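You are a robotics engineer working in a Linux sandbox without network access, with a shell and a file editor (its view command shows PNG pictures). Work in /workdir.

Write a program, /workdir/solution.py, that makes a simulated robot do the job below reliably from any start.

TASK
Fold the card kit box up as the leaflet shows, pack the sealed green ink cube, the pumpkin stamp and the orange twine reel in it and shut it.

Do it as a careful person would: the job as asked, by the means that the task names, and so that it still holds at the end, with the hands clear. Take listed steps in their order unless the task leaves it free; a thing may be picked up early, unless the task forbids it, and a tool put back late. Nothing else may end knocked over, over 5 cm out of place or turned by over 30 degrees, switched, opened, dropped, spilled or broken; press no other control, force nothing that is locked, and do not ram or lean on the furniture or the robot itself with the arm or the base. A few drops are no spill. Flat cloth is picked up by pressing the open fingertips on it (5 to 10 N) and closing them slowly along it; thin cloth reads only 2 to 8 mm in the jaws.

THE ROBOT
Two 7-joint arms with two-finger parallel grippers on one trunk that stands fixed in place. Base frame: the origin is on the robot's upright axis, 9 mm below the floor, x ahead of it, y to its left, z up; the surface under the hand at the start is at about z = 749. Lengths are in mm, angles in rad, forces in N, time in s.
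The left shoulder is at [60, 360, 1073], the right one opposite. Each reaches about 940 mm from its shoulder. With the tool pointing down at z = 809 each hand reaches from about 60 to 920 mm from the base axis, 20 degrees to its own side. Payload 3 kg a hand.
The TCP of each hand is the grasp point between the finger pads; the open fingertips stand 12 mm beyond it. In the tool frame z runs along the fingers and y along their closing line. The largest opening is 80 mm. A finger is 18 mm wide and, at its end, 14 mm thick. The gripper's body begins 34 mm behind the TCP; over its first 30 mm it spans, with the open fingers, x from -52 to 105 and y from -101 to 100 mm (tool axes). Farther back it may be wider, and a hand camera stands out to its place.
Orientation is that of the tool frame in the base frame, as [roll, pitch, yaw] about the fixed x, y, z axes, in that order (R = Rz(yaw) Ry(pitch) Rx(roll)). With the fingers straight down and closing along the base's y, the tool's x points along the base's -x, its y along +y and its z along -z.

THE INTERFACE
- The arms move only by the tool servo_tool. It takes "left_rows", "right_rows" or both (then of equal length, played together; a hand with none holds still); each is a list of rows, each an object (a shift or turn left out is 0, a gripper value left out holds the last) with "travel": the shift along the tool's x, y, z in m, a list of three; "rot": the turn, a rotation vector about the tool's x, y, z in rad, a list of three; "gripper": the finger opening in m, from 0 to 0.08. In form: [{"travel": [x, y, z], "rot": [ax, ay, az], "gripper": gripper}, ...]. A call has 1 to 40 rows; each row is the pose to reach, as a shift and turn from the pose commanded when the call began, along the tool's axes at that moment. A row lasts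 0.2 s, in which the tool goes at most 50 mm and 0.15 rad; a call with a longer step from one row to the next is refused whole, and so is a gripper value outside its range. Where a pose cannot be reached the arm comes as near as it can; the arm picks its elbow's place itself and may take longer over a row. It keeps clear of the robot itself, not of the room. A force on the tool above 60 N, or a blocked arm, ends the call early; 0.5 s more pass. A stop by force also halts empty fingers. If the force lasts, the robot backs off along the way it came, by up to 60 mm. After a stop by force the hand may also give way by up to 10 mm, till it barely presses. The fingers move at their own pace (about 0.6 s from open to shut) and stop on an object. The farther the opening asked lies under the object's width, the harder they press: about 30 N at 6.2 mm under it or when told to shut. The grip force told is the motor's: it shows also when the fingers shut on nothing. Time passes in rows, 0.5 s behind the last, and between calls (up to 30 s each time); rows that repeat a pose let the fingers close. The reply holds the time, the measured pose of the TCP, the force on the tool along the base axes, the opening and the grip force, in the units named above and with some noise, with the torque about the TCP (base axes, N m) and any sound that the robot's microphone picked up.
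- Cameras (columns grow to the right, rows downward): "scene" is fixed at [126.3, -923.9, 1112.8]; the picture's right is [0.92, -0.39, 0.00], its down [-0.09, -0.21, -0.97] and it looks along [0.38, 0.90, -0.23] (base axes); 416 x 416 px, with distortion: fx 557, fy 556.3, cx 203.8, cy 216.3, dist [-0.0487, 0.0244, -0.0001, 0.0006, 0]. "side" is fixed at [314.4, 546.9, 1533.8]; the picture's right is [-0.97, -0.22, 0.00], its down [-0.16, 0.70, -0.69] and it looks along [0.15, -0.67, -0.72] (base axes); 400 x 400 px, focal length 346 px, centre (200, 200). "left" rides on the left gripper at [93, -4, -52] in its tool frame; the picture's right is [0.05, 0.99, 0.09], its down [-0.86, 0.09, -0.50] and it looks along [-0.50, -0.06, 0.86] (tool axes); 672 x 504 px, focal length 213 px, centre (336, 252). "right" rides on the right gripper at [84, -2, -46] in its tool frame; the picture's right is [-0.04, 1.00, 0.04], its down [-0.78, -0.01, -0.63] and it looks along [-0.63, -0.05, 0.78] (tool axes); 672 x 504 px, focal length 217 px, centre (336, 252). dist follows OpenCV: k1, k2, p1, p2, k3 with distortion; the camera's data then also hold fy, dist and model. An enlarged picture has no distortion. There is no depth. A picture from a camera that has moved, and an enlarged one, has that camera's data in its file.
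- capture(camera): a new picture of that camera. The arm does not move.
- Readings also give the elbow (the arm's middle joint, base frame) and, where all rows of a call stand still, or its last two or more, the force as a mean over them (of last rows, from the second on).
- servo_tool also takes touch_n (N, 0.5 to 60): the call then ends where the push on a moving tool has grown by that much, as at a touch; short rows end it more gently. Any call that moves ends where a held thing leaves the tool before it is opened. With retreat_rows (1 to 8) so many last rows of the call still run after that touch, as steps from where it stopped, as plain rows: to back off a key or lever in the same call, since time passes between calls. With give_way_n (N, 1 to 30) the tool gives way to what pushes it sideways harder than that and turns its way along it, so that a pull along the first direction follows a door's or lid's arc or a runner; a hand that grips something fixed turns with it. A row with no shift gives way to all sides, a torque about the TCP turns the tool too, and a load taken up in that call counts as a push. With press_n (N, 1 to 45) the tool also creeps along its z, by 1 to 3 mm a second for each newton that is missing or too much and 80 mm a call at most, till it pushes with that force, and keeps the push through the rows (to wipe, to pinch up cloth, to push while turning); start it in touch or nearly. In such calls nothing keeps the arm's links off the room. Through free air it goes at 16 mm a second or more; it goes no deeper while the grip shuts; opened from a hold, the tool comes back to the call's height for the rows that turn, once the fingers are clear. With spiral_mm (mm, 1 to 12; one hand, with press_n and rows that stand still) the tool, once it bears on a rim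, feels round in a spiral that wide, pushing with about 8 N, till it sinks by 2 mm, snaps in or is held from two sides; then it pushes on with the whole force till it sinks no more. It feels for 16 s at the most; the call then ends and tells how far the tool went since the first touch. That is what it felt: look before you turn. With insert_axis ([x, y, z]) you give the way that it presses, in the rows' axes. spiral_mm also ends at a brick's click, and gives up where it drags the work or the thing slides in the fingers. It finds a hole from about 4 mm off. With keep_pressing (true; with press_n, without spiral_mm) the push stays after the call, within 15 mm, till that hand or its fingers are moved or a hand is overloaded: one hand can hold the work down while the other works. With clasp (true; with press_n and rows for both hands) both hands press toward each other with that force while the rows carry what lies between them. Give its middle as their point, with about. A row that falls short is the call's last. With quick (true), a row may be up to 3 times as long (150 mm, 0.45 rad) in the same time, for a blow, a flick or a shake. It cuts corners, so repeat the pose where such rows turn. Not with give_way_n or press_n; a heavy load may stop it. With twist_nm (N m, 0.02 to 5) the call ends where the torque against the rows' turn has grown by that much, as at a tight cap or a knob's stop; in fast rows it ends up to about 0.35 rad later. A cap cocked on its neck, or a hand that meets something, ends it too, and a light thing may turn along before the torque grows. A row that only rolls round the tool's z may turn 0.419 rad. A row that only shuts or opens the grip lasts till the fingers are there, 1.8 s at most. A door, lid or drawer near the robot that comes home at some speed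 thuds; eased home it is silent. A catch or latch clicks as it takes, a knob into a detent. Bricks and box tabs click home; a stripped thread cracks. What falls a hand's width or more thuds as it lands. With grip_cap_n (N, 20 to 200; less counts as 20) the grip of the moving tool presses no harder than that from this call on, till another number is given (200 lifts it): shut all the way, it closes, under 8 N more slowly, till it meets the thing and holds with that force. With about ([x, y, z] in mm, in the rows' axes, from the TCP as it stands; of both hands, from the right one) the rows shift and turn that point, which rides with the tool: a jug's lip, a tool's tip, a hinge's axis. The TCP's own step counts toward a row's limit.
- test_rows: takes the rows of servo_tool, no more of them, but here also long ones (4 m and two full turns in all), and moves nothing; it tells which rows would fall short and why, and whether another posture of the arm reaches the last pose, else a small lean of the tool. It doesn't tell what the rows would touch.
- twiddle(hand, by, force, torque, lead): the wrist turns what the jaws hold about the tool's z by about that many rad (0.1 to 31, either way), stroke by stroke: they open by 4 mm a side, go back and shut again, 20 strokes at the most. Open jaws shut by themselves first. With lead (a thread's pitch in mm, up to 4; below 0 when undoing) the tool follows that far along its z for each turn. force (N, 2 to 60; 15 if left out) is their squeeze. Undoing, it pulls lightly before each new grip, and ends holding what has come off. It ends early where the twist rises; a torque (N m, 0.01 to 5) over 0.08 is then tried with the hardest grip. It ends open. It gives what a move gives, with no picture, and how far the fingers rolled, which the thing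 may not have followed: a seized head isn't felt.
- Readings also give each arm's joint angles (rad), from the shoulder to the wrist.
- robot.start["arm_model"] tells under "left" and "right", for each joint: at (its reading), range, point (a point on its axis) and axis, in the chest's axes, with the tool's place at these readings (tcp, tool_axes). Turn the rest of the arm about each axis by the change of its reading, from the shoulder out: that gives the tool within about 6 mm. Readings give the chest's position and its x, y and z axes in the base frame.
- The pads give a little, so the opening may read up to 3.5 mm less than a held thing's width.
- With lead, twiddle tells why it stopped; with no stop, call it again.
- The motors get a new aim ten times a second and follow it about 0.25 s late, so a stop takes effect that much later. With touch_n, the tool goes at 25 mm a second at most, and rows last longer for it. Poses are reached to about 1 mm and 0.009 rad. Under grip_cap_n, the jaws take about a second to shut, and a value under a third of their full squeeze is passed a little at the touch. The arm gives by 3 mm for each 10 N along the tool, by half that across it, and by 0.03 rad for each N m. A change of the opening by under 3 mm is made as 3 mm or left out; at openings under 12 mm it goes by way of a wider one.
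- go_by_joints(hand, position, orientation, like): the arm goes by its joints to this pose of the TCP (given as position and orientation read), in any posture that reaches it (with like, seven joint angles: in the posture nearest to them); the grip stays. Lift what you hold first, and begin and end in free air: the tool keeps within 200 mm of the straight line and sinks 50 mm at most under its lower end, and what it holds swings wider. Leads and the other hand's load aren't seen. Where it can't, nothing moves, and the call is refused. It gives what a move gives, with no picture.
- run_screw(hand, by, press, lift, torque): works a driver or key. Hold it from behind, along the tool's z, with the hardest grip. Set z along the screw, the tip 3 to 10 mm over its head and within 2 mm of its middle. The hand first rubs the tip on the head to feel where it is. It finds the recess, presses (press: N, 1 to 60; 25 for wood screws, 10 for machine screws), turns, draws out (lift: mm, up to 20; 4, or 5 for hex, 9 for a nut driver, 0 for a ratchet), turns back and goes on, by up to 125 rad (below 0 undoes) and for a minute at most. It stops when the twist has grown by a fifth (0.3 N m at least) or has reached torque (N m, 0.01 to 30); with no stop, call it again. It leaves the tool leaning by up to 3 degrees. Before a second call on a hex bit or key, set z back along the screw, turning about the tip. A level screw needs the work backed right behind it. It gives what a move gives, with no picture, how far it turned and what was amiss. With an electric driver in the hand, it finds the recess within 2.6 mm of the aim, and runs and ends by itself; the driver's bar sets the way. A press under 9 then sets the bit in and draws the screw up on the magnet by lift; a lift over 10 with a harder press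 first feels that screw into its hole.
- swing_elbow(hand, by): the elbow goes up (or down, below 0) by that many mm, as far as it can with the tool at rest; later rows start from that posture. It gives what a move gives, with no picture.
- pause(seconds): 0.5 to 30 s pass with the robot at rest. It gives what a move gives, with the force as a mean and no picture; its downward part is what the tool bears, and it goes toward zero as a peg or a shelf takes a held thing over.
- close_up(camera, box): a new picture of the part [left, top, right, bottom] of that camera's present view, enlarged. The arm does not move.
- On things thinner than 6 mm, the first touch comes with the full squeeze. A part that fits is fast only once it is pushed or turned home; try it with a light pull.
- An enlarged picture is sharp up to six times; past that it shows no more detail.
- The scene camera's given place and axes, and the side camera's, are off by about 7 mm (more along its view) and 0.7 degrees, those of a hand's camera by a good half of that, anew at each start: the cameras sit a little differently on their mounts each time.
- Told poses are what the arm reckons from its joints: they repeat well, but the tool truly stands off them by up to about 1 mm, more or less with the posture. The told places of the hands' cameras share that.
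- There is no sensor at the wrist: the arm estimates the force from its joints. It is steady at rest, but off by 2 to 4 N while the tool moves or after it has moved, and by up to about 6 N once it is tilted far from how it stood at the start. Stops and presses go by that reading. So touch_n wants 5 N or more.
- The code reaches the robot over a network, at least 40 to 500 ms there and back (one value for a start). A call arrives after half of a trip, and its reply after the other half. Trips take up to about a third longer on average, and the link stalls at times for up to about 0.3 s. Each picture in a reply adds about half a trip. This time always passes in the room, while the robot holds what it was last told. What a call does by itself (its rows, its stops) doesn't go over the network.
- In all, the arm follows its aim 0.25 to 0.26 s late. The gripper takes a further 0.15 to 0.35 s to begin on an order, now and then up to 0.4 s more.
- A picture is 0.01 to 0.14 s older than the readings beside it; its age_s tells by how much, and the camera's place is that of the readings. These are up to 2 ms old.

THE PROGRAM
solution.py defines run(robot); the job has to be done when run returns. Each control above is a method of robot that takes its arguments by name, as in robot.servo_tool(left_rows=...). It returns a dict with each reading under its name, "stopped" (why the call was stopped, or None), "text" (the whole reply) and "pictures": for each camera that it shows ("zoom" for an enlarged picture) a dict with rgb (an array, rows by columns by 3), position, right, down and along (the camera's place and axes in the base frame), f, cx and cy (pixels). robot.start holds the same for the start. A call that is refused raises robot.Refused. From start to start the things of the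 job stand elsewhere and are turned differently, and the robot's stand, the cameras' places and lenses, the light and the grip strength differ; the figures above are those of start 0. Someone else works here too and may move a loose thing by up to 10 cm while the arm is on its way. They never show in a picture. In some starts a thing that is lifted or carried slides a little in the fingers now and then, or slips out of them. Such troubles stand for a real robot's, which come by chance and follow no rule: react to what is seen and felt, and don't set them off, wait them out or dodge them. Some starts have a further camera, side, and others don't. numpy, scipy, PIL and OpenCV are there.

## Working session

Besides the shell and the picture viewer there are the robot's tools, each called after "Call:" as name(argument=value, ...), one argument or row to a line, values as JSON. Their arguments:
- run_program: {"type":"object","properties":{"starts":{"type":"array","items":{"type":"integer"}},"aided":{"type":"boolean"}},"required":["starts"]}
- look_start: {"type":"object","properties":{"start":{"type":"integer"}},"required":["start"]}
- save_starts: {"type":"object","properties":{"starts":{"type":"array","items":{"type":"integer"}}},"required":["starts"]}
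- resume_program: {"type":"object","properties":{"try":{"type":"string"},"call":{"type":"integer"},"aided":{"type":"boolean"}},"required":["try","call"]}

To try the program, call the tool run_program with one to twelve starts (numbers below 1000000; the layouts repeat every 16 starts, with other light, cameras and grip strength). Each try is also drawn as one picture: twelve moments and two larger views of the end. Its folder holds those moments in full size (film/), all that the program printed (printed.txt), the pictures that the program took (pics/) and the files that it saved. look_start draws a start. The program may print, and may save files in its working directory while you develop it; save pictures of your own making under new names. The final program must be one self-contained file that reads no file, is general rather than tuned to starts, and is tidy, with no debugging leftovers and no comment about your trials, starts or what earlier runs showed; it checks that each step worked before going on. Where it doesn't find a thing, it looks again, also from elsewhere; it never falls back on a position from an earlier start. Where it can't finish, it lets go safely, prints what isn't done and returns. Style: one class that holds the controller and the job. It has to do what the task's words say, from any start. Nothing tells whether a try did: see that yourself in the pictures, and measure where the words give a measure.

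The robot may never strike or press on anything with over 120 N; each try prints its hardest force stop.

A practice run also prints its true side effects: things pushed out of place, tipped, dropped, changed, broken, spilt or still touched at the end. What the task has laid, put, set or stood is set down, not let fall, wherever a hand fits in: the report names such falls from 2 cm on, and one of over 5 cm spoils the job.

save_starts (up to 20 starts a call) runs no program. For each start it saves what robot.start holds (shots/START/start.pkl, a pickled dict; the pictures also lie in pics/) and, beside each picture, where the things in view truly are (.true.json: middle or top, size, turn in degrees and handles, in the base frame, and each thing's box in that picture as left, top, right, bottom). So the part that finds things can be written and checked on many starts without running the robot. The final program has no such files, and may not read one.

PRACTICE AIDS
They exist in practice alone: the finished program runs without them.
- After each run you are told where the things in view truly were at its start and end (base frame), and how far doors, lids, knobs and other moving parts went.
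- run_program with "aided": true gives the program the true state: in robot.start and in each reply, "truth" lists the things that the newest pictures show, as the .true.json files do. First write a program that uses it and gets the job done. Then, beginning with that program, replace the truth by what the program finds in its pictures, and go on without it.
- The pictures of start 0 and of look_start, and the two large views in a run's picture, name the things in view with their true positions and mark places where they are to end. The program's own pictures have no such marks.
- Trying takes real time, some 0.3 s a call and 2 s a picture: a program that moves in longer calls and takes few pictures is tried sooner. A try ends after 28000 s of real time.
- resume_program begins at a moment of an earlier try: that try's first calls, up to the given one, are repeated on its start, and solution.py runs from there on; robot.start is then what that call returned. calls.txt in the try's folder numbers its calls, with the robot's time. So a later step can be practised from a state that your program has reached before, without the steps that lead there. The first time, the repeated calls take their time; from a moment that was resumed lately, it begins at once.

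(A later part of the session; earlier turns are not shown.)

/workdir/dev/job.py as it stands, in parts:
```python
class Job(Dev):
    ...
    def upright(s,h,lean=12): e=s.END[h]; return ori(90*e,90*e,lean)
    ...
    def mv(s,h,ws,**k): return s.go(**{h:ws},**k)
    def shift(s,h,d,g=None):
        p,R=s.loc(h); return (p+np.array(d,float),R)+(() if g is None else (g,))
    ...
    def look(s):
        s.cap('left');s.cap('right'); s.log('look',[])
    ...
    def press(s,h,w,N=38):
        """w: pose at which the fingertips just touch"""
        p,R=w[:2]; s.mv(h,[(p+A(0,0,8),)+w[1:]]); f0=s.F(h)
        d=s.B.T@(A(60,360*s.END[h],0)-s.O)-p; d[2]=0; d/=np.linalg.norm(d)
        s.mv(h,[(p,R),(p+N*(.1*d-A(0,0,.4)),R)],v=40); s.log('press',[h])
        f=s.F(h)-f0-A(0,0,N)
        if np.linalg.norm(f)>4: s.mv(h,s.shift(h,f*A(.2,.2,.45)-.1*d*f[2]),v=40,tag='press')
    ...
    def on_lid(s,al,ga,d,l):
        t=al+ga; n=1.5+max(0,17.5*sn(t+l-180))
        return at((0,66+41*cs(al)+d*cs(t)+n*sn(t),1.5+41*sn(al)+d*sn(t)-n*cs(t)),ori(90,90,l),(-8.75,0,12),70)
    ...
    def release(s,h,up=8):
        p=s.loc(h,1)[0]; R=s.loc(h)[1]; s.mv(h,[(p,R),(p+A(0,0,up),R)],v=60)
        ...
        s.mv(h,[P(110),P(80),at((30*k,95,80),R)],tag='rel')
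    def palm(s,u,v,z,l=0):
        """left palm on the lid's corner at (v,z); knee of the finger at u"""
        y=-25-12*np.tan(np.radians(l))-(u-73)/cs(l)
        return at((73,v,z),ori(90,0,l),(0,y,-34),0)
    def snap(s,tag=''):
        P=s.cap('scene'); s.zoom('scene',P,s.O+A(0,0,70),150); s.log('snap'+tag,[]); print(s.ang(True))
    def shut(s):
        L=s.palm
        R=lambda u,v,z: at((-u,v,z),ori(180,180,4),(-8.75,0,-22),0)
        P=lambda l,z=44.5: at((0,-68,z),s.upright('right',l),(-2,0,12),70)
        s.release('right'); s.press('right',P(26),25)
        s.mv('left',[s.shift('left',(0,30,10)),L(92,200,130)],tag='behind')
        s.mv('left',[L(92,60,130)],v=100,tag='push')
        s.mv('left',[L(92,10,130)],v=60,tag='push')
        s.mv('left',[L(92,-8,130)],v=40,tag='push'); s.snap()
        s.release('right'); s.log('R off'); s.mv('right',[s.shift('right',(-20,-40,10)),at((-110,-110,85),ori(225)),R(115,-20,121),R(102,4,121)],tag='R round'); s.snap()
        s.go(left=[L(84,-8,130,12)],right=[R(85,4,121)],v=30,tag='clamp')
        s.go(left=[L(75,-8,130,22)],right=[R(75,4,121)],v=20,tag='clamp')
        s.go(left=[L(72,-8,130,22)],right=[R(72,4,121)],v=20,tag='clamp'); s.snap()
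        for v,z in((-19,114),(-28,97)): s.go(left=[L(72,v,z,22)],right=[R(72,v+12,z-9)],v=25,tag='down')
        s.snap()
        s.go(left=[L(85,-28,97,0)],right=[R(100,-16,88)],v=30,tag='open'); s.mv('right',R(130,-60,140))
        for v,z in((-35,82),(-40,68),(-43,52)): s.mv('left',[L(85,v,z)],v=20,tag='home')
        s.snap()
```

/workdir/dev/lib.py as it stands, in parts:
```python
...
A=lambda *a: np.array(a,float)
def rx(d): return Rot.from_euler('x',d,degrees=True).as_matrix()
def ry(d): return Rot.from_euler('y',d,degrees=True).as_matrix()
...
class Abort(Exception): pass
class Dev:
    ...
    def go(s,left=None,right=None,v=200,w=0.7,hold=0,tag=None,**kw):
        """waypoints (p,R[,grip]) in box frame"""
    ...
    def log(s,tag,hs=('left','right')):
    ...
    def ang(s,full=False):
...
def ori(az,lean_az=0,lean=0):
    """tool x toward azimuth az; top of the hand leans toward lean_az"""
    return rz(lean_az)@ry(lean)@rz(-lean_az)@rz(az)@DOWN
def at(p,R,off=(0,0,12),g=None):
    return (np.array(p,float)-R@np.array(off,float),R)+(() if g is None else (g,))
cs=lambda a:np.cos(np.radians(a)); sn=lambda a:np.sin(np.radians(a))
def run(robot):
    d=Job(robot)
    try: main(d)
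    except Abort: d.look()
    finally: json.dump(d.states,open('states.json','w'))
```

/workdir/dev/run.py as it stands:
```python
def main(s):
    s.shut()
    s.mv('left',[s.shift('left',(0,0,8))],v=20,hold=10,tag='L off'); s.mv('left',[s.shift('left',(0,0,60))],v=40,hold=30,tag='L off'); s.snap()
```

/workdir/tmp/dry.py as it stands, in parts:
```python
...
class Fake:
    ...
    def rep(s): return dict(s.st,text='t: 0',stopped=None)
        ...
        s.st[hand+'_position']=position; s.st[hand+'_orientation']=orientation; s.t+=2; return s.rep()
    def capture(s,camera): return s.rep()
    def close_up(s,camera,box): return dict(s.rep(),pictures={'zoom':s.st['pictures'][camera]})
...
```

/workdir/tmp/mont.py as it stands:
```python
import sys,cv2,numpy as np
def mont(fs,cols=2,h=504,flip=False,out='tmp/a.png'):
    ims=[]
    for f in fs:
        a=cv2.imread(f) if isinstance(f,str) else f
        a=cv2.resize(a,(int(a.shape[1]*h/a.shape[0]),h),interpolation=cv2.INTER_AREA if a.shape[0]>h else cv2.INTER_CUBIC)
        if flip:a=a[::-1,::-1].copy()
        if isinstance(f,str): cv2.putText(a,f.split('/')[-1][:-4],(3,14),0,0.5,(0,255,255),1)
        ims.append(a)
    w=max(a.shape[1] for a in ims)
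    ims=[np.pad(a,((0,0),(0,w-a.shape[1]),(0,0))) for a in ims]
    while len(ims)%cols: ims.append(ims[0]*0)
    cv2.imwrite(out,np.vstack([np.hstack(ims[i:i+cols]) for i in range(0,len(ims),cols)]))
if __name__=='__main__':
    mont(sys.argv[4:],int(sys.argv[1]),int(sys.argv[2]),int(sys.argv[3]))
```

View /workdir/tmp/a.png

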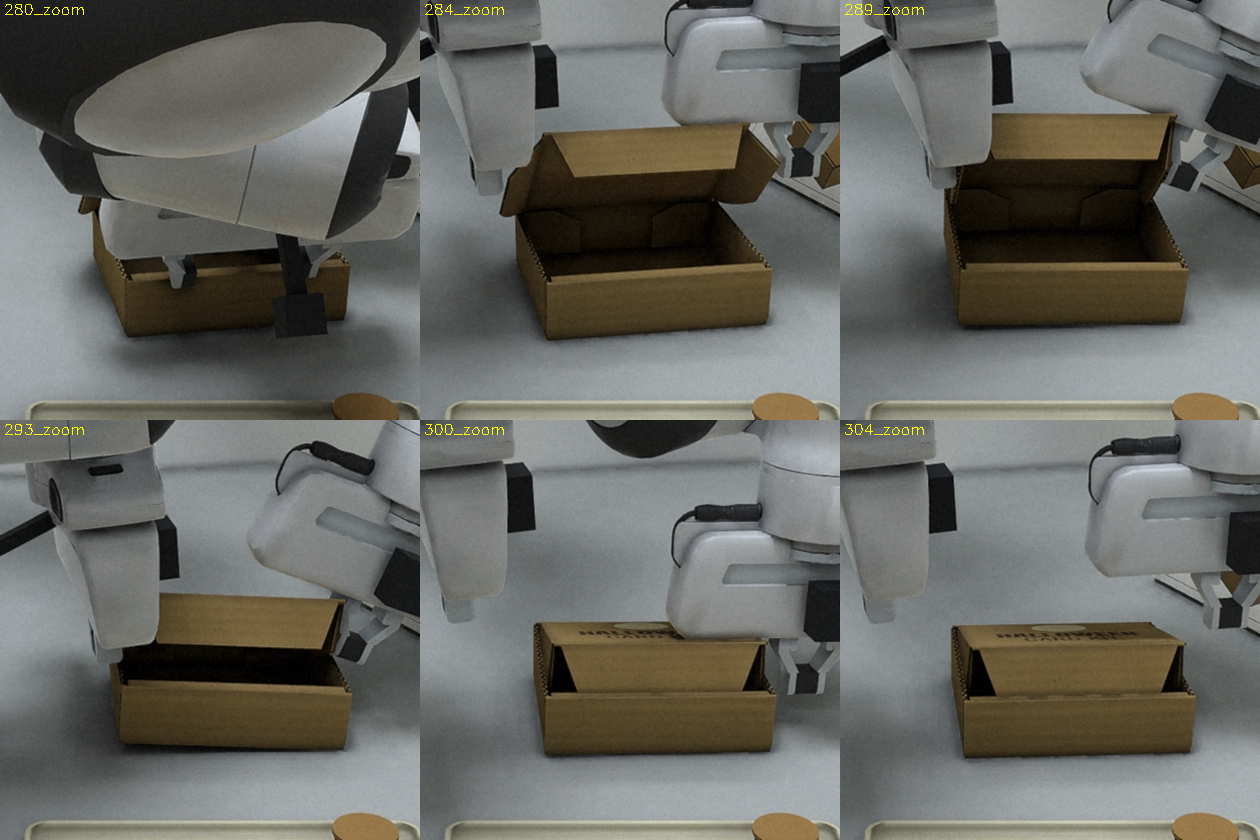

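```bash
cd /workdir
python3 - <<'E'
s=open('/workdir/dev/job.py').read()
i=s.index('    def shut(s):')
s=s[:i]+'''    def shut(s):
        L=s.palm
        R=lambda u,v,z: at((-u,v,z-10),ori(180,180,4),(-8.75,0,-10),0)
        P=lambda l,z=44.5: at((0,-68,z),s.upright('right',l),(-2,0,12),70)
        s.release('right'); s.press('right',P(26),25)
        s.mv('left',[s.shift('left',(0,30,10),0),L(92,200,130)],tag='behind')
        s.mv('left',[L(92,30,130)],v=100,tag='push')
        s.mv('left',[L(92,-16,130)],v=50,tag='push')
        s.release('right'); s.log('R off'); s.mv('right',[s.shift('right',(-20,-40,10),0),at((-110,-110,85),ori(225)),R(115,-40,130),R(102,-16,130)],tag='R round')
        s.go(left=[L(84,-16,130,10)],right=[R(85,-16,130)],v=30,tag='clamp')
        s.go(left=[L(75,-16,130,18)],right=[R(75,-16,130)],v=20,tag='clamp')
        s.go(left=[L(72.5,-16,130,18)],right=[R(72.5,-16,130)],v=20,tag='clamp'); s.snap()
        for v,z in((-28,114),(-38,97)): s.go(left=[L(72.5,v,z,18)],right=[R(72.5,v,z)],v=25,tag='down')
        s.snap()
        s.go(left=[L(85,-38,97,0)],right=[R(100,-38,97)],v=30,tag='open')
        s.mv('left',[L(85,-41,88)],v=20,tag='lower')
    def tuck(s):
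        B=lambda v,z: at((0,v,z),s.upright('left',12),(-8.75,0,12),80)
        F=lambda v,z: at((0,v,z),s.upright('right',12),(-8.75,0,12),70)
        s.go(left=[s.shift('left',(10,0,30)),s.shift('left',(10,130,30)),B(110,70),B(90,15)],right=[s.shift('right',(-10,-30,10)),at((-110,-120,85),ori(225)),F(-95,70),F(-85,28)],tag='round')
        s.go(left=[B(88,15)],right=[F(-50,28)],v=40,tag='align')
        s.go(left=[B(86,15)],right=[F(-46,28)],v=20,tag='align'); s.O=s.O+s.B@A(0,20,0); s.snap()
        s.mv('right',[F(-72,28),F(-72,53),F(-54,53)],v=60,tag='flap'); s.snap()
        s.mv('right',[F(-54,41)],v=40,tag='funnel')
        s.mv('left',[B(75,20),B(75,70),s.on_lid(90,60,58,25)])
        for g in(70,76,82): s.mv('left',[s.on_lid(90,g,58,25)],v=20,tag='shut')
        s.release('right'); s.mv('right',s.shift('right',(0,-40,10)),tag='R off')
        s.mv('left',[s.on_lid(90,94,58,25)],v=20,tag='shut'); s.snap()
'''
open('/workdir/dev/job.py','w').write(s)
open('/workdir/dev/run.py','w').write('''def main(s):
    s.shut(); s.tuck()
    s.mv('left',[s.shift('left',(0,0,8))],v=20,hold=10,tag='L off'); s.mv('left',[s.shift('left',(0,100,60))],v=100,hold=30,tag='L off'); s.r.pause(seconds=20); s.n+=1; s.snap(); s.look()
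''')
E
sh dev/mk 58 227
```

```text
Traceback (most recent call last):
  File "/workdir/tmp/dry.py", line 36, in <module>
    with contextlib.redirect_stdout(io.StringIO()): g['run'](r)
                                                    ~~~~~~~~^^^
  File "/workdir/solution.py", line 127, in run
    try: main(d)
         ~~~~^^^
  File "/workdir/solution.py", line 362, in main
    s.mv('left',[s.shift('left',(0,0,8))],v=20,hold=10,tag='L off'); s.mv('left',[s.shift('left',(0,100,60))],v=100,hold=30,tag='L off'); s.r.pause(seconds=20); s.n+=1; s.snap(); s.look()
                                                                                                                                          ^^^^^^^^^
AttributeError: 'Fake' object has no attribute 'pause'
```

Call:
resume_program(
  try="058_start1",
  call=227,
  aided=true,
)

```text
start 1: the program ran to its end; ended at 405 s after 18 calls; force stops 1, the hardest at 63 N; side effects: kit box lid is still touched; kit box right dust is still touched; kit box left dust is still touched; picture: runs/060_start1/film.png
truly, at the start (base frame, mm): card kit box middle [438.0, 200.0, 737.0], turned 0.0 degrees; sealed green ink cube middle [403.0, -104.0, 750.0], turned -125.0 degrees; card kit box inside top [438.0, 202.0, 738.0], turned 0.0 degrees; pumpkin stamp middle [492.0, -105.0, 751.0], turned 155.0 degrees; orange twine reel middle [568.0, -84.0, 752.0], turned -177.0 degrees; card kit box right side middle [535.0, 199.0, 737.0], turned to 0.0 degrees (shut 90.0, open 0.0); card kit box right back ear middle [535.0, 286.0, 737.0], turned to 0.0 degrees (shut 90.0, open 0.0); card kit box right front ear middle [535.0, 111.0, 737.0], turned to -0.0 degrees (shut 90.0, open 0.0);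 kit box leaflet middle [839.0, 225.0, 868.0], turned -72.0 degrees; kit goods tray middle [489.0, -88.0, 741.0], turned -98.0 degrees; card kit box back wall middle [438.0, 287.0, 737.0], turned to -0.0 degrees (shut 90.0, open 0.0); card kit box front wall middle [438.0, 113.0, 737.0], turned to -0.0 degrees (shut 90.0, open 0.0); card kit box right lid wing middle [526.0, 371.0, 737.0], turned to 0.0 degrees (shut 90.0, open 0.0); card kit box wall top middle [438.0, 89.0, 737.0], turned to -0.0 degrees (shut 90.0, open 0.0); card kit box inner wall middle [437.0, 65.0, 737.0], turned to 0.0 degrees (shut 90.0, open 0.0); card kit box lid middle [439.0, 369.0, 737.0], turned to -0.0 degrees (shut 90.0, open 0.0)
truly, at the end (base frame, mm): card kit box middle [533.0, 130.0, 737.0], turned 7.0 degrees; sealed green ink cube middle [403.0, -104.0, 750.0], turned -125.0 degrees; card kit box inside top [533.0, 132.0, 738.0], turned 7.0 degrees; pumpkin stamp middle [492.0, -105.0, 751.0], turned 155.0 degrees; orange twine reel middle [568.0, -84.0, 752.0], turned -177.0 degrees; card kit box left lid wing middle [457.0, 131.0, 812.0], turned to 77.3 degrees (shut 90.0, open 0.0); card kit box right lid wing middle [608.0, 150.0, 813.0], turned to 71.4 degrees (shut 90.0, open 0.0); card kit box left side middle [456.0, 121.0, 758.0], turned to 88.1 degrees (shut 90.0, open 0.0); card kit box right side middle [610.0, 139.0, 758.0], turned to 88.2 degrees (shut 90.0, open 0.0); card kit box lid middle [530.0, 152.0, 821.0], turned to 44.8 degrees (shut 90.0, open 0.0); card kit box lid flap middle [537.0, 98.0, 852.0], turned to 91.7 degrees (shut 90.0, open 0.0); card kit box left back ear middle [472.0, 186.0, 758.0], turned to 92.1 degrees (shut 90.0, open 0.0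); card kit box wall top middle [541.0, 67.0, 779.0], turned to 80.2 degrees (shut 90.0, open 0.0); card kit box right back ear middle [579.0, 199.0, 758.0], turned to 91.9 degrees (shut 90.0, open 0.0); card kit box inner wall middle [540.0, 71.0, 759.0], turned to 98.6 degrees (shut 90.0, open 0.0); card kit box front wall middle [541.0, 64.0, 758.0], turned to 89.3 degrees (shut 90.0, open 0.0)
truly, parts that move: card kit box right side turns from 90 (shut) to 0 (open) degrees: 0 at the start, 0 to 88.5 on the way, 88.2 at the end; card kit box right back ear turns from 90 (shut) to 0 (open) degrees: 0 at the start, 0 to 93.5 on the way, 91.9 at the end; card kit box right front ear turns from 90 (shut) to 0 (open) degrees: -0 at the start, -0 to -0 on the way, -0 at the end; card kit box back wall turns from 90 (shut) to 0 (open) degrees: -0 at the start, -0 to 90.6 on the way, 90.6 at the end; card kit box front wall turns from 90 (shut) to 0 (open) degrees: -0 at the start, -0 to 89.6 on the way, 89.3 at the end; card kit box right lid wing turns from 90 (shut) to 0 (open) degrees: 0 at the start, 0 to 72.2 on the way, 71.4 at the end; card kit box wall top turns from 90 (shut) to 0 (open) degrees: -0 at the start, -0 to 80.6 on the way, 80.2 at the end; card kit box inner wall turns from 90 (shut) to 0 (open) degrees: 0 at the start, 0 to 98.6 on the way, 98.6 at the end
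230 press: r[ 0.2 -75.2 53.5] e[2.1 1.5 9.1] F[0.4 0.7 17.2] g69.8 w-1.1 | Rs=88 Ls=88 Rfe=90? Lfe=90? Rbe=88 Lbe=94? fw=89 wt=81 iw=98 bw=45 lid=18 Rw=44 Lw=43 fl=92 box[531, 143, 737],2,0
231 press: r[ 0.2 -75.1 53.4] e[2.5 1.8 12. ] F[1.9 0. 23.3] g69.8 w-1.1 | box[530, 143, 737],2,0
232 behind: l[117.8 200.6 95.5] e[0.8 0.6 -0.5] F[0.2 -1.5 -0.6] g29.6 w-0.9 | Lbe=90 bw=44 lid=18
233 push: l[117.1 30.1 96. ] e[0.1 0.1 0. ] F[0.3 1.1 -0.3] g0.0 w-0.9 | Rbe=90 fw=89 bw=90 lid=30 box[530, 143, 738],2,1
234 push: l[117.4 -16.2 95.8] e[0.4 -0.2 -0.2] F[0.6 1.3 -0.3] g0.0 w-0.9 | Rbe=90 fw=89 bw=91 lid=45 box[530, 143, 737],2,1
235 R off: l[117.5 -16. 95.8] e[0.5 -0. -0.2] F[-0.4 -0.4 -1.3] g0.0 w-0.9 r[ 0.3 -75.9 60.6] e[0.3 -0.2 -0.7] F[-0.5 -1.4 -0.4] g69.8 w-1.1 | Rbe=90 lid=45 box[531, 143, 737],2,0
236 R round: r[-110.6 -15.8 110.1] e[-0.6 0.2 0.7] F[-0.9 -0.7 -0.7] g0.0 w-0.8 | lid=44 fl=92 box[531, 144, 737],1,0
237 clamp: l[105.7 -15.5 89.3] e[0.9 0.5 -0.6] F[3.2 -0.2 1.1] g0.0 w-0.8 r[-93.4 -16.6 109.7] e[-0.4 -0.6 0.3] F[-4.4 -1.3 -0.5] g0.0 w-0.8 | Rw=51 Lw=73 box[527, 148, 739],1,2
238 clamp: l[96.2 -14.7 89.2] e[4.3 1.3 1.1] F[14.5 -1.6 3.2] g0.0 w-0.7 r[-87. -14.9 109.8] e[-3.9 1.1 0.4] F[-14.4 -1.7 1.7] g0.0 w-0.8 | Lbe=90 lid=45 Rw=70 Lw=80 box[530, 141, 739],10,2
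239 clamp: l[95.4 -13.9 90.7] e[5.9 2.1 1.8] F[16.7 -0.9 1.6] g0.0 w-0.7 r[-87.1 -14.3 109.6] e[-6.5 1.7 0.2] F[-18.1 -1.9 1.9] g0.0 w-0.8 | Rbe=90 lid=45 Rw=72 box[531, 141, 740],11,2
241 snap: | lid=45 Rw=72
| Rs=88 Ls=88 Rfe=90? Lfe=90? Rbe=90 Lbe=90 fw=89 wt=81 iw=98 bw=91? lid=45 Rw=72 Lw=80 fl=92
242 down: l[97.6 -24.1 84. ] e[8.1 3.9 11.1] F[16.3 9.5 23.5] g0.0 w-0.7 rot1 r[-87.1 -25.8 94.2] e[-6.5 2.2 0.8] F[-17.9 -0.4 3.1] g0.0 w-0.9 | Rs=88 Ls=89 Rbe=90 lid=45 Rw=72 Lw=80 box[530, 134, 737],8,0
  ! ['stopped in row 4 (left hand): the force on the tool passed its limit at 63 N (the readings are from after the stop); the commanded pose is now the measured one']
243 ABORT: l[101.5 -32.4 83.4] e[12.1 5.6 27.5] F[5.6 -0.4 4.4] g0.0 w-0.7 rot3 el[362.0, 410.0, 1185.9] q[-0.39, 1.06, 0.96, 1.58, -0.68, 1.26, -0.81] r[-87.5 -32.9 82.9] e[-7. 5.1 6.5] F[-6.4 -3. 5.4] g0.0 w-0.9 el[311.0, -272.0, 1262.0] q[0.11, 0.76, 0.8, 1.97, -0.89, 0.74, 1.42] | Ls=88 Rbe=94 Lbe=94 wt=80 iw=99 lid=45 Rw=72 Lw=77 box[533, 130, 737],7,0
245 look: | Rs=88 Rbe=92 Lbe=92 Rw=71
```

```bash
cd /workdir && ls runs/060*/pics/*.png; python3 tmp/mont.py 3 460 0 runs/060*/pics/*zoom*.png $(ls runs/060*/pics/*_left.png | tail -1) $(ls runs/060*/pics/*_right.png | tail -1)
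```

```text
runs/060_start1/pics/270_right.png
runs/060_start1/pics/284_scene.png
runs/060_start1/pics/285_zoom.png
runs/060_start1/pics/288_left.png
runs/060_start1/pics/289_right.png
```

View /workdir/tmp/a.png

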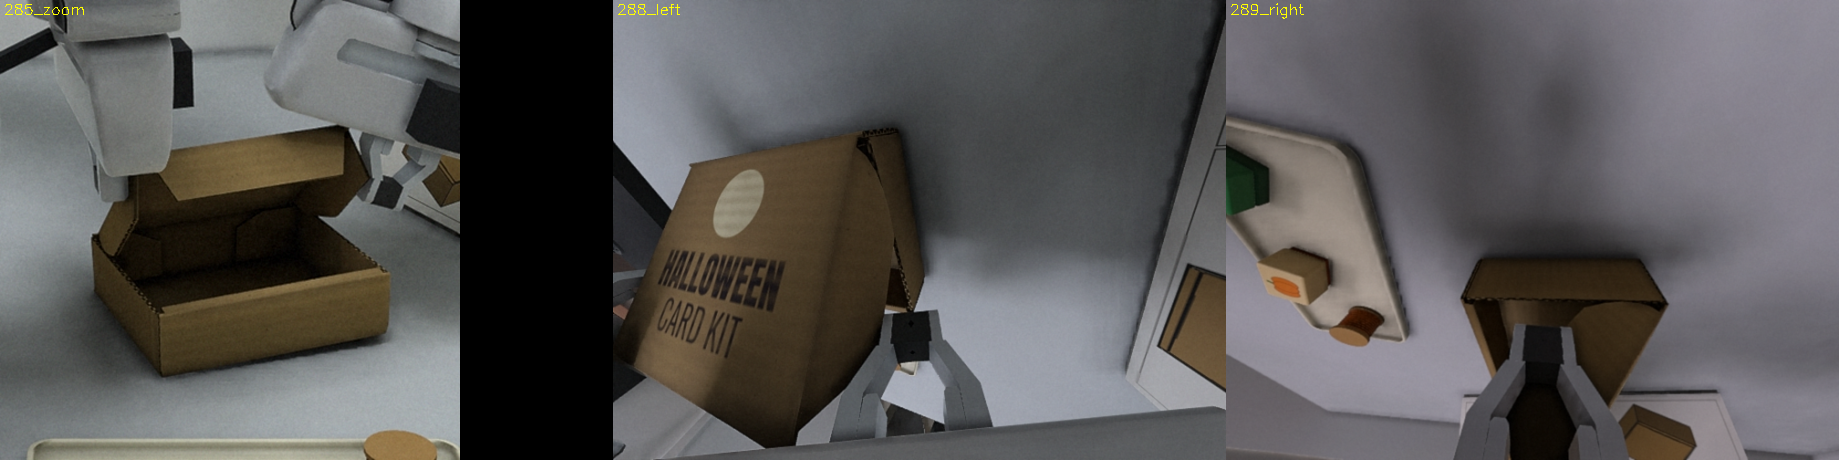

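```bash
cd /workdir
python3 - <<'E'
s=open('/workdir/dev/job.py').read()
i=s.index('    def palm(s'); j=s.index('    def snap(s')
s=s[:i]+'''    def palm(s,u,e,l,back=18):
        """left palm on the lid's corner, lid e degrees open; fingertip's corner at u"""
        R=ry(l)@ori(110); C=A(72,65-123.5*cs(e),44.3+123.5*sn(e))
        p=A(u-(R@A(8.75,-14,12))[0],C[1]+back,0); p[2]=(34+(C-p)@R[:,2])/R[2,2]
        return p,R,0
'''+s[j:]
i=s.index('    def shut(s):'); j=s.index('    def tuck(s')
s=s[:i]+'''    def shut(s):
        L=s.palm
        R=lambda u,e,w=29,d=92: at((-u,66-d*cs(e)-w*sn(e),42.5+d*sn(e)-w*cs(e)),rx(14-e)@ori(180,180,8),(-8.75,-24,12),20)
        P=lambda l,z=44.5: at((0,-68,z),s.upright('right',l),(-2,0,12),70)
        s.release('right'); s.press('right',P(26),25)
        s.mv('left',[s.shift('left',(0,30,10),0),L(101,43,12,240)],tag='behind')
        s.mv('left',[L(101,43,12,70)],v=100,tag='push')
        s.mv('left',[L(101,43,12)],v=50,tag='push')
        s.release('right'); s.log('R off'); s.mv('right',[s.shift('right',(-20,-40,10),20),at((-110,-110,85),ori(225)),R(120,43,25,110),R(102,43,25)],tag='R round'); s.snap()
        s.go(left=[L(85,43,15)],right=[R(85,43,28)],v=30,tag='clamp')
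        s.go(left=[L(74,43,18)],right=[R(73,43)],v=20,tag='clamp')
        s.go(left=[L(70,43,18)],right=[R(69,43)],v=20,tag='clamp'); s.snap()
        for e in(35,27): s.go(left=[L(70,e,18)],right=[R(69,e)],v=25,tag='down')
        s.snap()
        s.go(left=[L(97,27,0)],right=[R(100,27)],v=30,tag='open')
        s.mv('left',[L(97,21,0)],v=20,tag='lower')
'''+s[j:]
open('/workdir/dev/job.py','w').write(s)
s=open('/workdir/tmp/dry.py').read()
s=s.replace("    def capture(s","    def pause(s,seconds): return s.rep()\n    def capture(s")
open('/workdir/tmp/dry.py','w').write(s)
E
sh dev/mk 58 227
```

```text
dry ok, about 56 s
```

Call:
resume_program(
  try="058_start1",
  call=227,
  aided=true,
)

```text
start 1: the program ran to its end; ended at 415 s after 25 calls; force stops 1, the hardest at 68 N; side effects: kit box lid is still touched; picture: runs/061_start1/film.png
truly, at the start (base frame, mm): card kit box middle [438.0, 200.0, 737.0], turned 0.0 degrees; sealed green ink cube middle [403.0, -104.0, 750.0], turned -125.0 degrees; card kit box inside top [438.0, 202.0, 738.0], turned 0.0 degrees; pumpkin stamp middle [492.0, -105.0, 751.0], turned 155.0 degrees; orange twine reel middle [568.0, -84.0, 752.0], turned -177.0 degrees; card kit box right side middle [535.0, 199.0, 737.0], turned to 0.0 degrees (shut 90.0, open 0.0); card kit box right back ear middle [535.0, 286.0, 737.0], turned to 0.0 degrees (shut 90.0, open 0.0); card kit box right front ear middle [535.0, 111.0, 737.0], turned to -0.0 degrees (shut 90.0, open 0.0); kit box leaflet middle [839.0, 225.0, 868.0], turned -72.0 degrees; kit goods tray middle [489.0, -88.0, 741.0], turned -98.0 degrees; card kit box back wall middle [438.0, 287.0, 737.0], turned to -0.0 degrees (shut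 90.0, open 0.0); card kit box front wall middle [438.0, 113.0, 737.0], turned to -0.0 degrees (shut 90.0, open 0.0); card kit box right lid wing middle [526.0, 371.0, 737.0], turned to 0.0 degrees (shut 90.0, open 0.0); card kit box wall top middle [438.0, 89.0, 737.0], turned to -0.0 degrees (shut 90.0, open 0.0); card kit box inner wall middle [437.0, 65.0, 737.0], turned to 0.0 degrees (shut 90.0, open 0.0); card kit box lid middle [439.0, 369.0, 737.0], turned to -0.0 degrees (shut 90.0, open 0.0)
truly, at the end (base frame, mm): card kit box middle [368.0, 273.0, 737.0], turned 15.0 degrees; sealed green ink cube middle [403.0, -104.0, 750.0], turned -125.0 degrees; pumpkin stamp middle [492.0, -105.0, 751.0], turned 155.0 degrees; orange twine reel middle [568.0, -84.0, 752.0], turned -177.0 degrees; card kit box right lid wing middle [447.0, 299.0, 803.0], turned to 41.6 degrees (shut 90.0, open 0.0); card kit box right side middle [448.0, 295.0, 757.0], turned to 72.7 degrees (shut 90.0, open 0.0); card kit box right front ear middle [444.0, 219.0, 764.0], turned to 70.6 degrees (shut 90.0, open 0.0); card kit box right back ear middle [413.0, 342.0, 763.0], turned to 109.8 degrees (shut 90.0, open 0.0); kit goods tray middle [489.0, -88.0, 741.0], turned -98.0 degrees; card kit box lid flap middle [381.0, 226.0, 828.0], turned to 91.0 degrees (shut 90.0, open 0.0); card kit box inner wall middle [388.0, 198.0, 784.0], turned to 54.2 degrees (shut 90.0, open 0.0); card kit box wall top middle [393.0, 181.0, 770.0], turned to 47.1 degrees (shut 90.0, open 0.0); card kit box front wall middle [389.0, 195.0, 752.0], turned to 45.6 degrees (shut 90.0, open 0.0); card kit box lid middle [365.0, 285.0, 810.0], turned to 56.6 degrees (shut 90.0, open 0.0); card kit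 box back wall middle [351.0, 336.0, 758.0], turned to 92.2 degrees (shut 90.0, open 0.0); card kit box left front ear middle [329.0, 188.0, 764.0], turned to 70.6 degrees (shut 90.0, open 0.0)
truly, parts that move: card kit box right side turns from 90 (shut) to 0 (open) degrees: 0 at the start, 0 to 88.5 on the way, 72.7 at the end; card kit box right back ear turns from 90 (shut) to 0 (open) degrees: 0 at the start, 0 to 118.6 on the way, 109.8 at the end; card kit box right front ear turns from 90 (shut) to 0 (open) degrees: -0 at the start, -0 to 81.9 on the way, 70.6 at the end; card kit box back wall turns from 90 (shut) to 0 (open) degrees: -0 at the start, -0 to 93.7 on the way, 92.2 at the end; card kit box front wall turns from 90 (shut) to 0 (open) degrees: -0 at the start, -0 to 89.6 on the way, 45.6 at the end; card kit box right lid wing turns from 90 (shut) to 0 (open) degrees: 0 at the start, 0 to 61.1 on the way, 41.6 at the end; card kit box wall top turns from 90 (shut) to 0 (open) degrees: -0 at the start, -0 to 80.6 on the way, 47.1 at the end; card kit box inner wall turns from 90 (shut) to 0 (open) degrees: 0 at the start, 0 to 108 on the way, 54.2 at the end
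3 7.3 84.6] e[0. -0.5 -0.1] F[-0.8 -1. 2. ] g19.9 w-0.9 | lid=45 fl=92 box[530, 144, 737],2,0
238 snap: | 
| Rs=88 Ls=88 Rfe=90? Lfe=90? Rbe=90 Lbe=90 fw=89? wt=81 iw=98 bw=91 lid=45 Rw=44 Lw=43 fl=92
239 clamp: l[105.7 -6.9 84.8] e[2. 0.4 -0. ] F[4.6 -1.2 2.1] g0.0 w-0.7 r[-96.3 6.3 82.2] e[-1. 0.5 -0.3] F[-4.8 -0.1 0.7] g19.9 w-0.9 | lid=44 Rw=45 Lw=80 box[522, 149, 739],0,1
240 clamp: l[97.9 -6.3 87.3] e[4.9 1. 1.4] F[13.5 -0.2 -0.4] g0.0 w-0.7 r[-89.1 6.8 81.3] e[-5.8 1.7 -0.4] F[-15.5 -0.2 1.5] g19.9 w-0.9 | lid=44 Rw=57 Lw=96 box[524, 154, 742],0,3
241 clamp: l[96.9 -5.6 89.8] e[7.8 1.7 2.6] F[22.1 0.1 1.9] g0.0 w-0.7 rot1 r[-88.4 8.1 81. ] e[-9. 3. -0.7] F[-23.7 -0.1 0.2] g19.9 w-0.9 rot1 | lid=45 Rw=61 Lw=98 box[527, 157, 744],0,4
243 snap: | Rw=61 Lw=98
| Rs=88 Ls=88 Rfe=90? Lfe=90? Rbe=90 Lbe=90 fw=89 wt=81 iw=98 bw=91? lid=45 Rw=61 Lw=98 fl=92
244 down: l[97. -15.5 82. ] e[8. 2.7 8.2] F[17.3 2.6 14.9] g0.0 w-0.7 r[-86.9 5.7 80.7] e[-7.5 5.5 7.8] F[-19.8 5.3 15.6] g20.7 w-0.9 rot2 | Rs=88 Ls=88 Rbe=95 Lbe=94 lid=47 Rw=58 Lw=100 box[524, 153, 742],-1,5
245 down: l[99.6 -23.4 73.8] e[10.6 3.6 14.7] F[19. 6.8 26.2] g0.0 w-0.7 r[-87.3 4.6 77.2] e[-8. 8. 13.8] F[-20.6 7.3 26.1] g20.7 w-0.9 rot2 | Rs=87 Ls=88 Rbe=116 Lbe=126 fw=90 wt=70 iw=108 lid=49 Rw=47 Lw=99
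247 snap: | Rs=84 Ls=77 Rfe=82 Lfe=77 Rbe=118 Lbe=107 wt=47? iw=56 bw=94? lid=54 Rw=35 Lw=99 box[521, 147, 737],-1,0
| Rs=84 Ls=77 Rfe=82 Lfe=77 Rbe=118 Lbe=107 fw=90? wt=47? iw=56 bw=94? lid=54 Rw=35 Lw=99 fl=92
248 open: l[114. -28.2 66.9] e[0.8 -1.2 0.5] F[-1.3 -2. 2.8] g0.0 w-0.9 r[-110.6 -3.6 63.6] e[-0.3 -0.3 0.2] F[0.2 -0.8 0.8] g19.9 w-0.9 | Rs=82 Ls=77 Rfe=79 Lfe=76 Rbe=112 Lbe=110 lid=58 Rw=26 Lw=74 box[524, 146, 737],-1,0
249 lower: l[115.3 -31.9 57.3] e[2.1 0.4 2.7] F[2.6 -0.8 6.6] g0.0 w-0.9 | Rs=80 Ls=78 Rfe=78 Lfe=76 Rbe=111 Lbe=114 lid=63 Rw=20 Lw=76 fl=91 box[524, 147, 737],-1,0
  ! ['stopped in row 15 (left hand): the force on the tool passed its limit at 68 N (the readings are from after the stop); the commanded pose is now the measured one']
250 ABORT: l[ 1.1 116.5 70.8] e[1.1 15.5 45.9] F[0.1 -1.1 0.3] g80.0 w-1.0 el[247.7, 534.9, 1275.0] q[-1.03, 0.75, 1.03, 2.4, -0.96, 0.53, -0.77] r[ 1.4 -104. 70.1] e[1.4 -8. 32.2] F[-0.5 -1.3 -0.9] g70.2 w-1.1 rot1 el[361.0, -381.2, 1199.0] q[-0.3, 1.03, 1.01, 1.94, -1.06, 0.72, -0.36] | Rs=73 Rfe=71 Rbe=110 fw=46 wt=47 iw=54 bw=92 lid=57 Rw=42 fl=91 box[367, 272, 738],16,0
252 look: | Rs=73 Rbe=110 lid=57 Rw=42 box[368, 273, 737],15,0
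```

```bash
cd /workdir && python3 tmp/mont.py 3 560 0 runs/061*/pics/*zoom*.png; cat tmp/hand.py
```

```text
import numpy as np
from scipy.spatial import cKDTree
def box(x0,x1,y0,y1,z0,z1,st=5):
    g=[np.linspace(a,b,max(2,int(abs(b-a)/st)+1)) for a,b in((x0,x1),(y0,y1),(z0,z1))]
    P=np.stack(np.meshgrid(*g,indexing='ij'),-1); m=np.ones(P.shape[:3],bool); m[1:-1,1:-1,1:-1]=0; return P[m]
palm=box(-1,1,-100,100,-98,-34); palm[:,0]*=20+11*(-34-palm[:,2])/64
a,z=np.meshgrid(np.radians(np.arange(0,360,8)),np.arange(-267,-99,6.))
blk=box(-52,-31,-17,17,-100,-55); side=box(0,0,-100,100,-100,-55); side[:,0]=-52+21*np.clip((abs(side[:,1])-17)/83,0,1)
HAND=np.vstack([palm,blk,side,box(72,105,-25,25,-68,-35),np.c_[44*np.cos(a.ravel()),44*np.sin(a.ravel()),z.ravel()],box(-9,9,-55,55,-34,12,9)])
TREE=cKDTree(HAND)
def gap(p,R,q,S):
    return TREE.query((HAND@R.T+p-q)@S,distance_upper_bound=30)[0].min()
```

View /workdir/tmp/a.png

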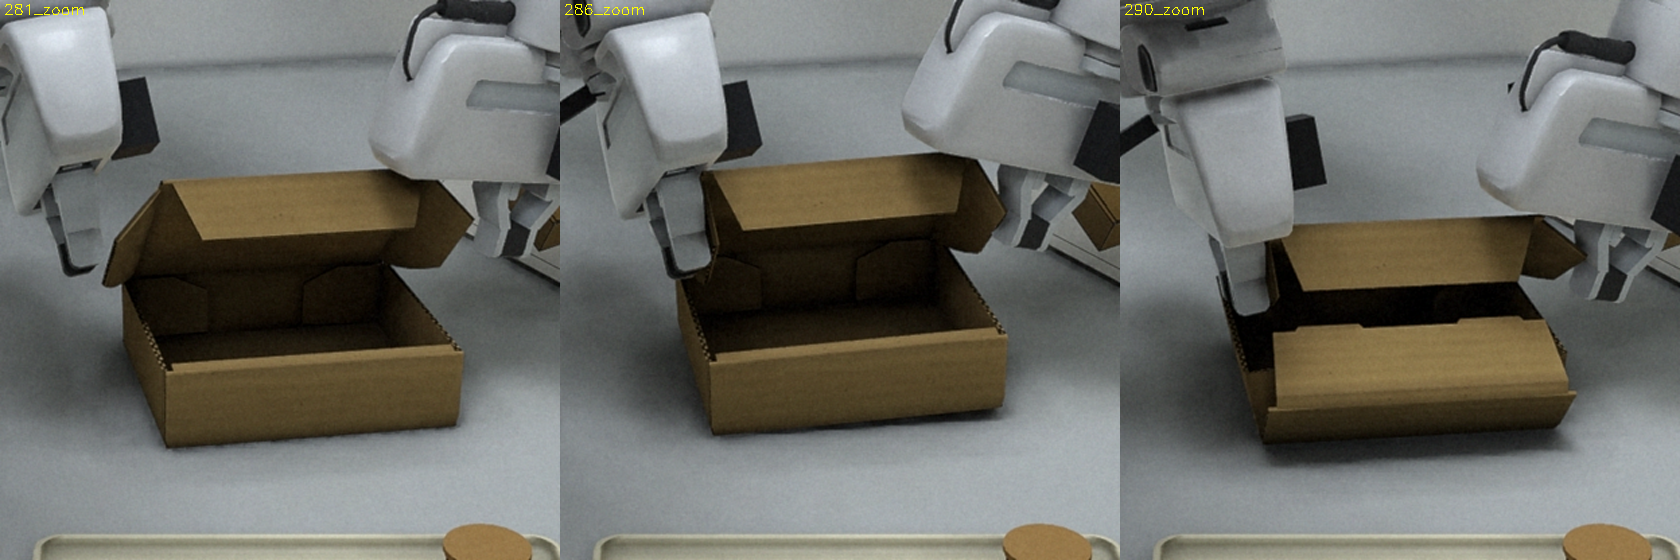

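```bash
cd /workdir
python3 - <<'E'
s=open('/workdir/dev/job.py').read()
i=s.index('    def palm(s'); j=s.index('    def snap(s')
s=s[:i]+'''    def palm(s,u,e,l,back=0):
        """left palm on the lid's ridge, lid e degrees open; fingertip's corner at u"""
        R=ry(l)@ori(115); p=A(u-(R@A(8.75,-14,12))[0],25,0)
        p[2]=(34+(A(72 if l>0 else 22,0,0)-p)@R[:,2])/R[2,2]; T=rx(23-e)
        return T@p+A(0,65+back-123.5*cs(e),44.3+123.5*sn(e)),T@R,0
'''+s[j:]
i=s.index('    def shut(s):'); j=s.index('    def tuck(s')
s=s[:i]+'''    def shut(s,err=(0,0,0)):
        L=s.palm
        R=lambda u,e,w=31,d=100: at((-u,66-d*cs(e)-w*sn(e),42.5+d*sn(e)-w*cs(e)),rx(14-e)@ori(180,180,6),(-8.75,-24,12),20)
        P=lambda l,z=44.5: at((0,-68,z),s.upright('right',l),(-2,0,12),70)
        s.release('right'); s.press('right',P(26),25); s.O=s.O+err
        s.mv('left',[s.shift('left',(0,30,10),0),L(101,43,-4,230)],tag='behind')
        s.mv('left',[L(101,43,-4,50)],v=100,tag='push')
        s.mv('left',[L(101,43,-4)],v=50,tag='push')
        s.release('right'); s.mv('right',[s.shift('right',(-20,-40,10),20),at((-110,-110,85),ori(225)),R(120,43,24,110),R(102,43,24)],tag='R round'); s.snap()
        s.go(left=[L(96,43,-4),L(86,43,0)],right=[R(97,43,24),R(86,43,30)],v=30,tag='clamp')
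        s.go(left=[L(74,43,18)],right=[R(74,43)],v=20,tag='clamp')
        s.go(left=[L(70,43,20)],right=[R(70,43)],v=20,tag='clamp'); s.snap()
        for e in(34,26):
            s.go(left=[L(70,e,20)],right=[R(70,e)],v=25,tag='down')
            if s.F('left')[2]+s.F('right')[2]>16: s.snap(); raise Abort()
        s.go(left=[L(97,26,0)],right=[R(100,26)],v=30,tag='open')
        s.mv('left',[L(97,21,0)],v=20,tag='lower')
'''+s[j:]
s=s.replace("s.log('snap'+tag,[]); print(s.ang(True))","s.log('snap'+tag,[])")
open('/workdir/dev/job.py','w').write(s)
E
sh dev/mk 58 227
```

```text
dry ok, about 54 s
```

Call:
resume_program(
  try="058_start1",
  call=227,
  aided=true,
)

```text
start 1: the program ran to its end; ended at 407 s after 21 calls; force stops 0; side effects: kit box right dust is still touched; kit box left dust is still touched; kit box lid is still touched; picture: runs/062_start1/film.png
truly, at the start (base frame, mm): card kit box middle [438.0, 200.0, 737.0], turned 0.0 degrees; sealed green ink cube middle [403.0, -104.0, 750.0], turned -125.0 degrees; card kit box inside top [438.0, 202.0, 738.0], turned 0.0 degrees; pumpkin stamp middle [492.0, -105.0, 751.0], turned 155.0 degrees; orange twine reel middle [568.0, -84.0, 752.0], turned -177.0 degrees; card kit box right side middle [535.0, 199.0, 737.0], turned to 0.0 degrees (shut 90.0, open 0.0); card kit box right back ear middle [535.0, 286.0, 737.0], turned to 0.0 degrees (shut 90.0, open 0.0); card kit box right front ear middle [535.0, 111.0, 737.0], turned to -0.0 degrees (shut 90.0, open 0.0); kit box leaflet middle [839.0, 225.0, 868.0], turned -72.0 degrees; kit goods tray middle [489.0, -88.0, 741.0], turned -98.0 degrees; card kit box back wall middle [438.0, 287.0, 737.0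], turned to -0.0 degrees (shut 90.0, open 0.0); card kit box front wall middle [438.0, 113.0, 737.0], turned to -0.0 degrees (shut 90.0, open 0.0); card kit box right lid wing middle [526.0, 371.0, 737.0], turned to 0.0 degrees (shut 90.0, open 0.0); card kit box wall top middle [438.0, 89.0, 737.0], turned to -0.0 degrees (shut 90.0, open 0.0); card kit box inner wall middle [437.0, 65.0, 737.0], turned to 0.0 degrees (shut 90.0, open 0.0); card kit box lid middle [439.0, 369.0, 737.0], turned to -0.0 degrees (shut 90.0, open 0.0)
truly, at the end (base frame, mm): card kit box middle [529.0, 141.0, 738.0], turned 2.0 degrees; sealed green ink cube middle [403.0, -104.0, 750.0], turned -125.0 degrees; card kit box inside top [529.0, 142.0, 739.0], turned 2.0 degrees; pumpkin stamp middle [492.0, -105.0, 751.0], turned 155.0 degrees; orange twine reel middle [568.0, -84.0, 752.0], turned -177.0 degrees; card kit box left lid wing middle [458.0, 150.0, 812.0], turned to 95.3 degrees (shut 90.0, open 0.0); card kit box right lid wing middle [607.0, 155.0, 813.0], turned to 66.0 degrees (shut 90.0, open 0.0); card kit box left side middle [453.0, 138.0, 758.0], turned to 91.9 degrees (shut 90.0, open 0.0); card kit box right side middle [606.0, 143.0, 758.0], turned to 87.8 degrees (shut 90.0, open 0.0); card kit box lid middle [528.0, 164.0, 822.0], turned to 48.9 degrees (shut 90.0, open 0.0); card kit box left back ear middle [475.0, 202.0, 758.0], turned to 90.1 degrees (shut 90.0, open 0.0); card kit box lid flap middle [530.0, 108.0, 852.0], turned to 91.8 degrees (shut 90.0, open 0.0); card kit box right back ear middle [581.0, 205.0, 760.0], turned to 89.2 degrees (shut 90.0, open 0.0); card kit box wall top middle [531.0, 77.0, 778.0], turned to 80.5 degrees (shut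 90.0, open 0.0); card kit box inner wall middle [531.0, 81.0, 759.0], turned to 98.3 degrees (shut 90.0, open 0.0); card kit box back wall middle [527.0, 208.0, 759.0], turned to 87.2 degrees (shut 90.0, open 0.0)
truly, parts that move: card kit box right side turns from 90 (shut) to 0 (open) degrees: 0 at the start, 0 to 91.9 on the way, 87.8 at the end; card kit box right back ear turns from 90 (shut) to 0 (open) degrees: 0 at the start, 0 to 89.5 on the way, 89.2 at the end; card kit box right front ear turns from 90 (shut) to 0 (open) degrees: -0 at the start, -0 to -0 on the way, -0 at the end; card kit box back wall turns from 90 (shut) to 0 (open) degrees: -0 at the start, -0 to 89.6 on the way, 87.2 at the end; card kit box front wall turns from 90 (shut) to 0 (open) degrees: -0 at the start, -0 to 89.6 on the way, 89.4 at the end; card kit box right lid wing turns from 90 (shut) to 0 (open) degrees: 0 at the start, 0 to 81.5 on the way, 66 at the end; card kit box wall top turns from 90 (shut) to 0 (open) degrees: -0 at the start, -0 to 80.6 on the way, 80.5 at the end; card kit box inner wall turns from 90 (shut) to 0 (open) degrees: 0 at the start, 0 to 98.3 on the way, 98.3 at the end
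230 press: r[-0.1 -74.6 53.8] e[1.8 2. 9.4] F[2.4 0.9 19.1] g69.8 w-1.1 | Rs=88 Ls=88 Rfe=90? Lfe=90? Rbe=88 Lbe=94? fw=89 wt=81 iw=98 bw=45 lid=18 Rw=44 Lw=43 fl=92 box[530, 143, 737],2,0
231 press: r[-0.1 -74.6 53.8] e[1.7 2.1 11.6] F[-0.9 -0.5 24.3] g69.8 w-1.1 | fw=89
232 behind: l[116.9 219.2 94.5] e[0.4 0.4 0.3] F[-0.1 0.4 0.2] g29.6 w-0.7 | Lbe=90 bw=44
233 push: l[116.6 39.3 94.5] e[0.1 0.5 0.3] F[0.4 1.5 -1.8] g0.0 w-0.7 | Rbe=89 bw=84 lid=41
234 push: l[116.7 -10.9 93.7] e[0.2 0.3 -0.5] F[0.8 0.1 -0.4] g0.0 w-0.7 | Rbe=90 bw=90 lid=47
236 R round: r[-112.1 3.3 90.8] e[-0.1 0.5 -0.3] F[-1.7 -0.5 1.4] g19.9 w-0.9 | Rbe=89 fw=89? bw=87 lid=49 box[531, 142, 737],2,0
238 snap: | 
239 clamp: l[105.2 -12.8 89. ] e[2.8 0.7 1. ] F[6.6 1. 4.5] g0.0 w-0.2 r[-99.3 0.5 86.1] e[-3.4 1.7 -0.7] F[-8.8 0.7 2.7] g19.9 w-0.9 | Ls=89 Rbe=89 bw=86 lid=50 Rw=57 Lw=61 box[531, 142, 737],1,0
240 clamp: l[97.2 -15.9 84.2] e[3.9 0.5 4.3] F[6.8 1.1 9.5] g0.0 w-0.2 r[-88. 0.1 86. ] e[-4. 2. -0.] F[-12. 1.2 3.1] g19.9 w-0.9 | Rs=92 Ls=92 Rbe=89 fw=89 lid=49 Rw=78 Lw=80 box[532, 142, 737],1,0
241 clamp: l[94.3 -15.4 83.3] e[4.8 1. 3.3] F[11.7 0.7 6.2] g0.0 w-0.1 r[-84.2 0. 85.5] e[-4.3 2. -0.5] F[-12.4 0.2 3.7] g20.3 w-0.9 | Rbe=89 lid=49 Rw=81 Lw=88 box[531, 142, 737],1,0
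243 snap: | Ls=92 lid=49 Rw=82 Lw=91
244 down: l[98.1 -17.4 80.2] e[8.5 3.5 13.4] F[12.6 7.1 26.9] g0.0 w-0.2 rot1 r[-83.3 -1.9 83.7] e[-3.4 6. 8.8] F[-7.5 5.6 19.6] g19.9 w-0.9 rot1 | Rs=88 Rbe=89 bw=86 lid=50 Rw=69 Lw=96 box[529, 141, 738],2,1
246 snap: | Rs=88 Rbe=89 wt=80 bw=87 lid=49 Rw=68 Lw=95
248 look: | bw=87 lid=49 Rw=66
```

```bash
cd /workdir && python3 tmp/mont.py 3 520 0 runs/062*/pics/*zoom*.png $(ls runs/062*/pics/*_left.png | tail -1) $(ls runs/062*/pics/*_right.png | tail -1)
```

```text
(no output)
```

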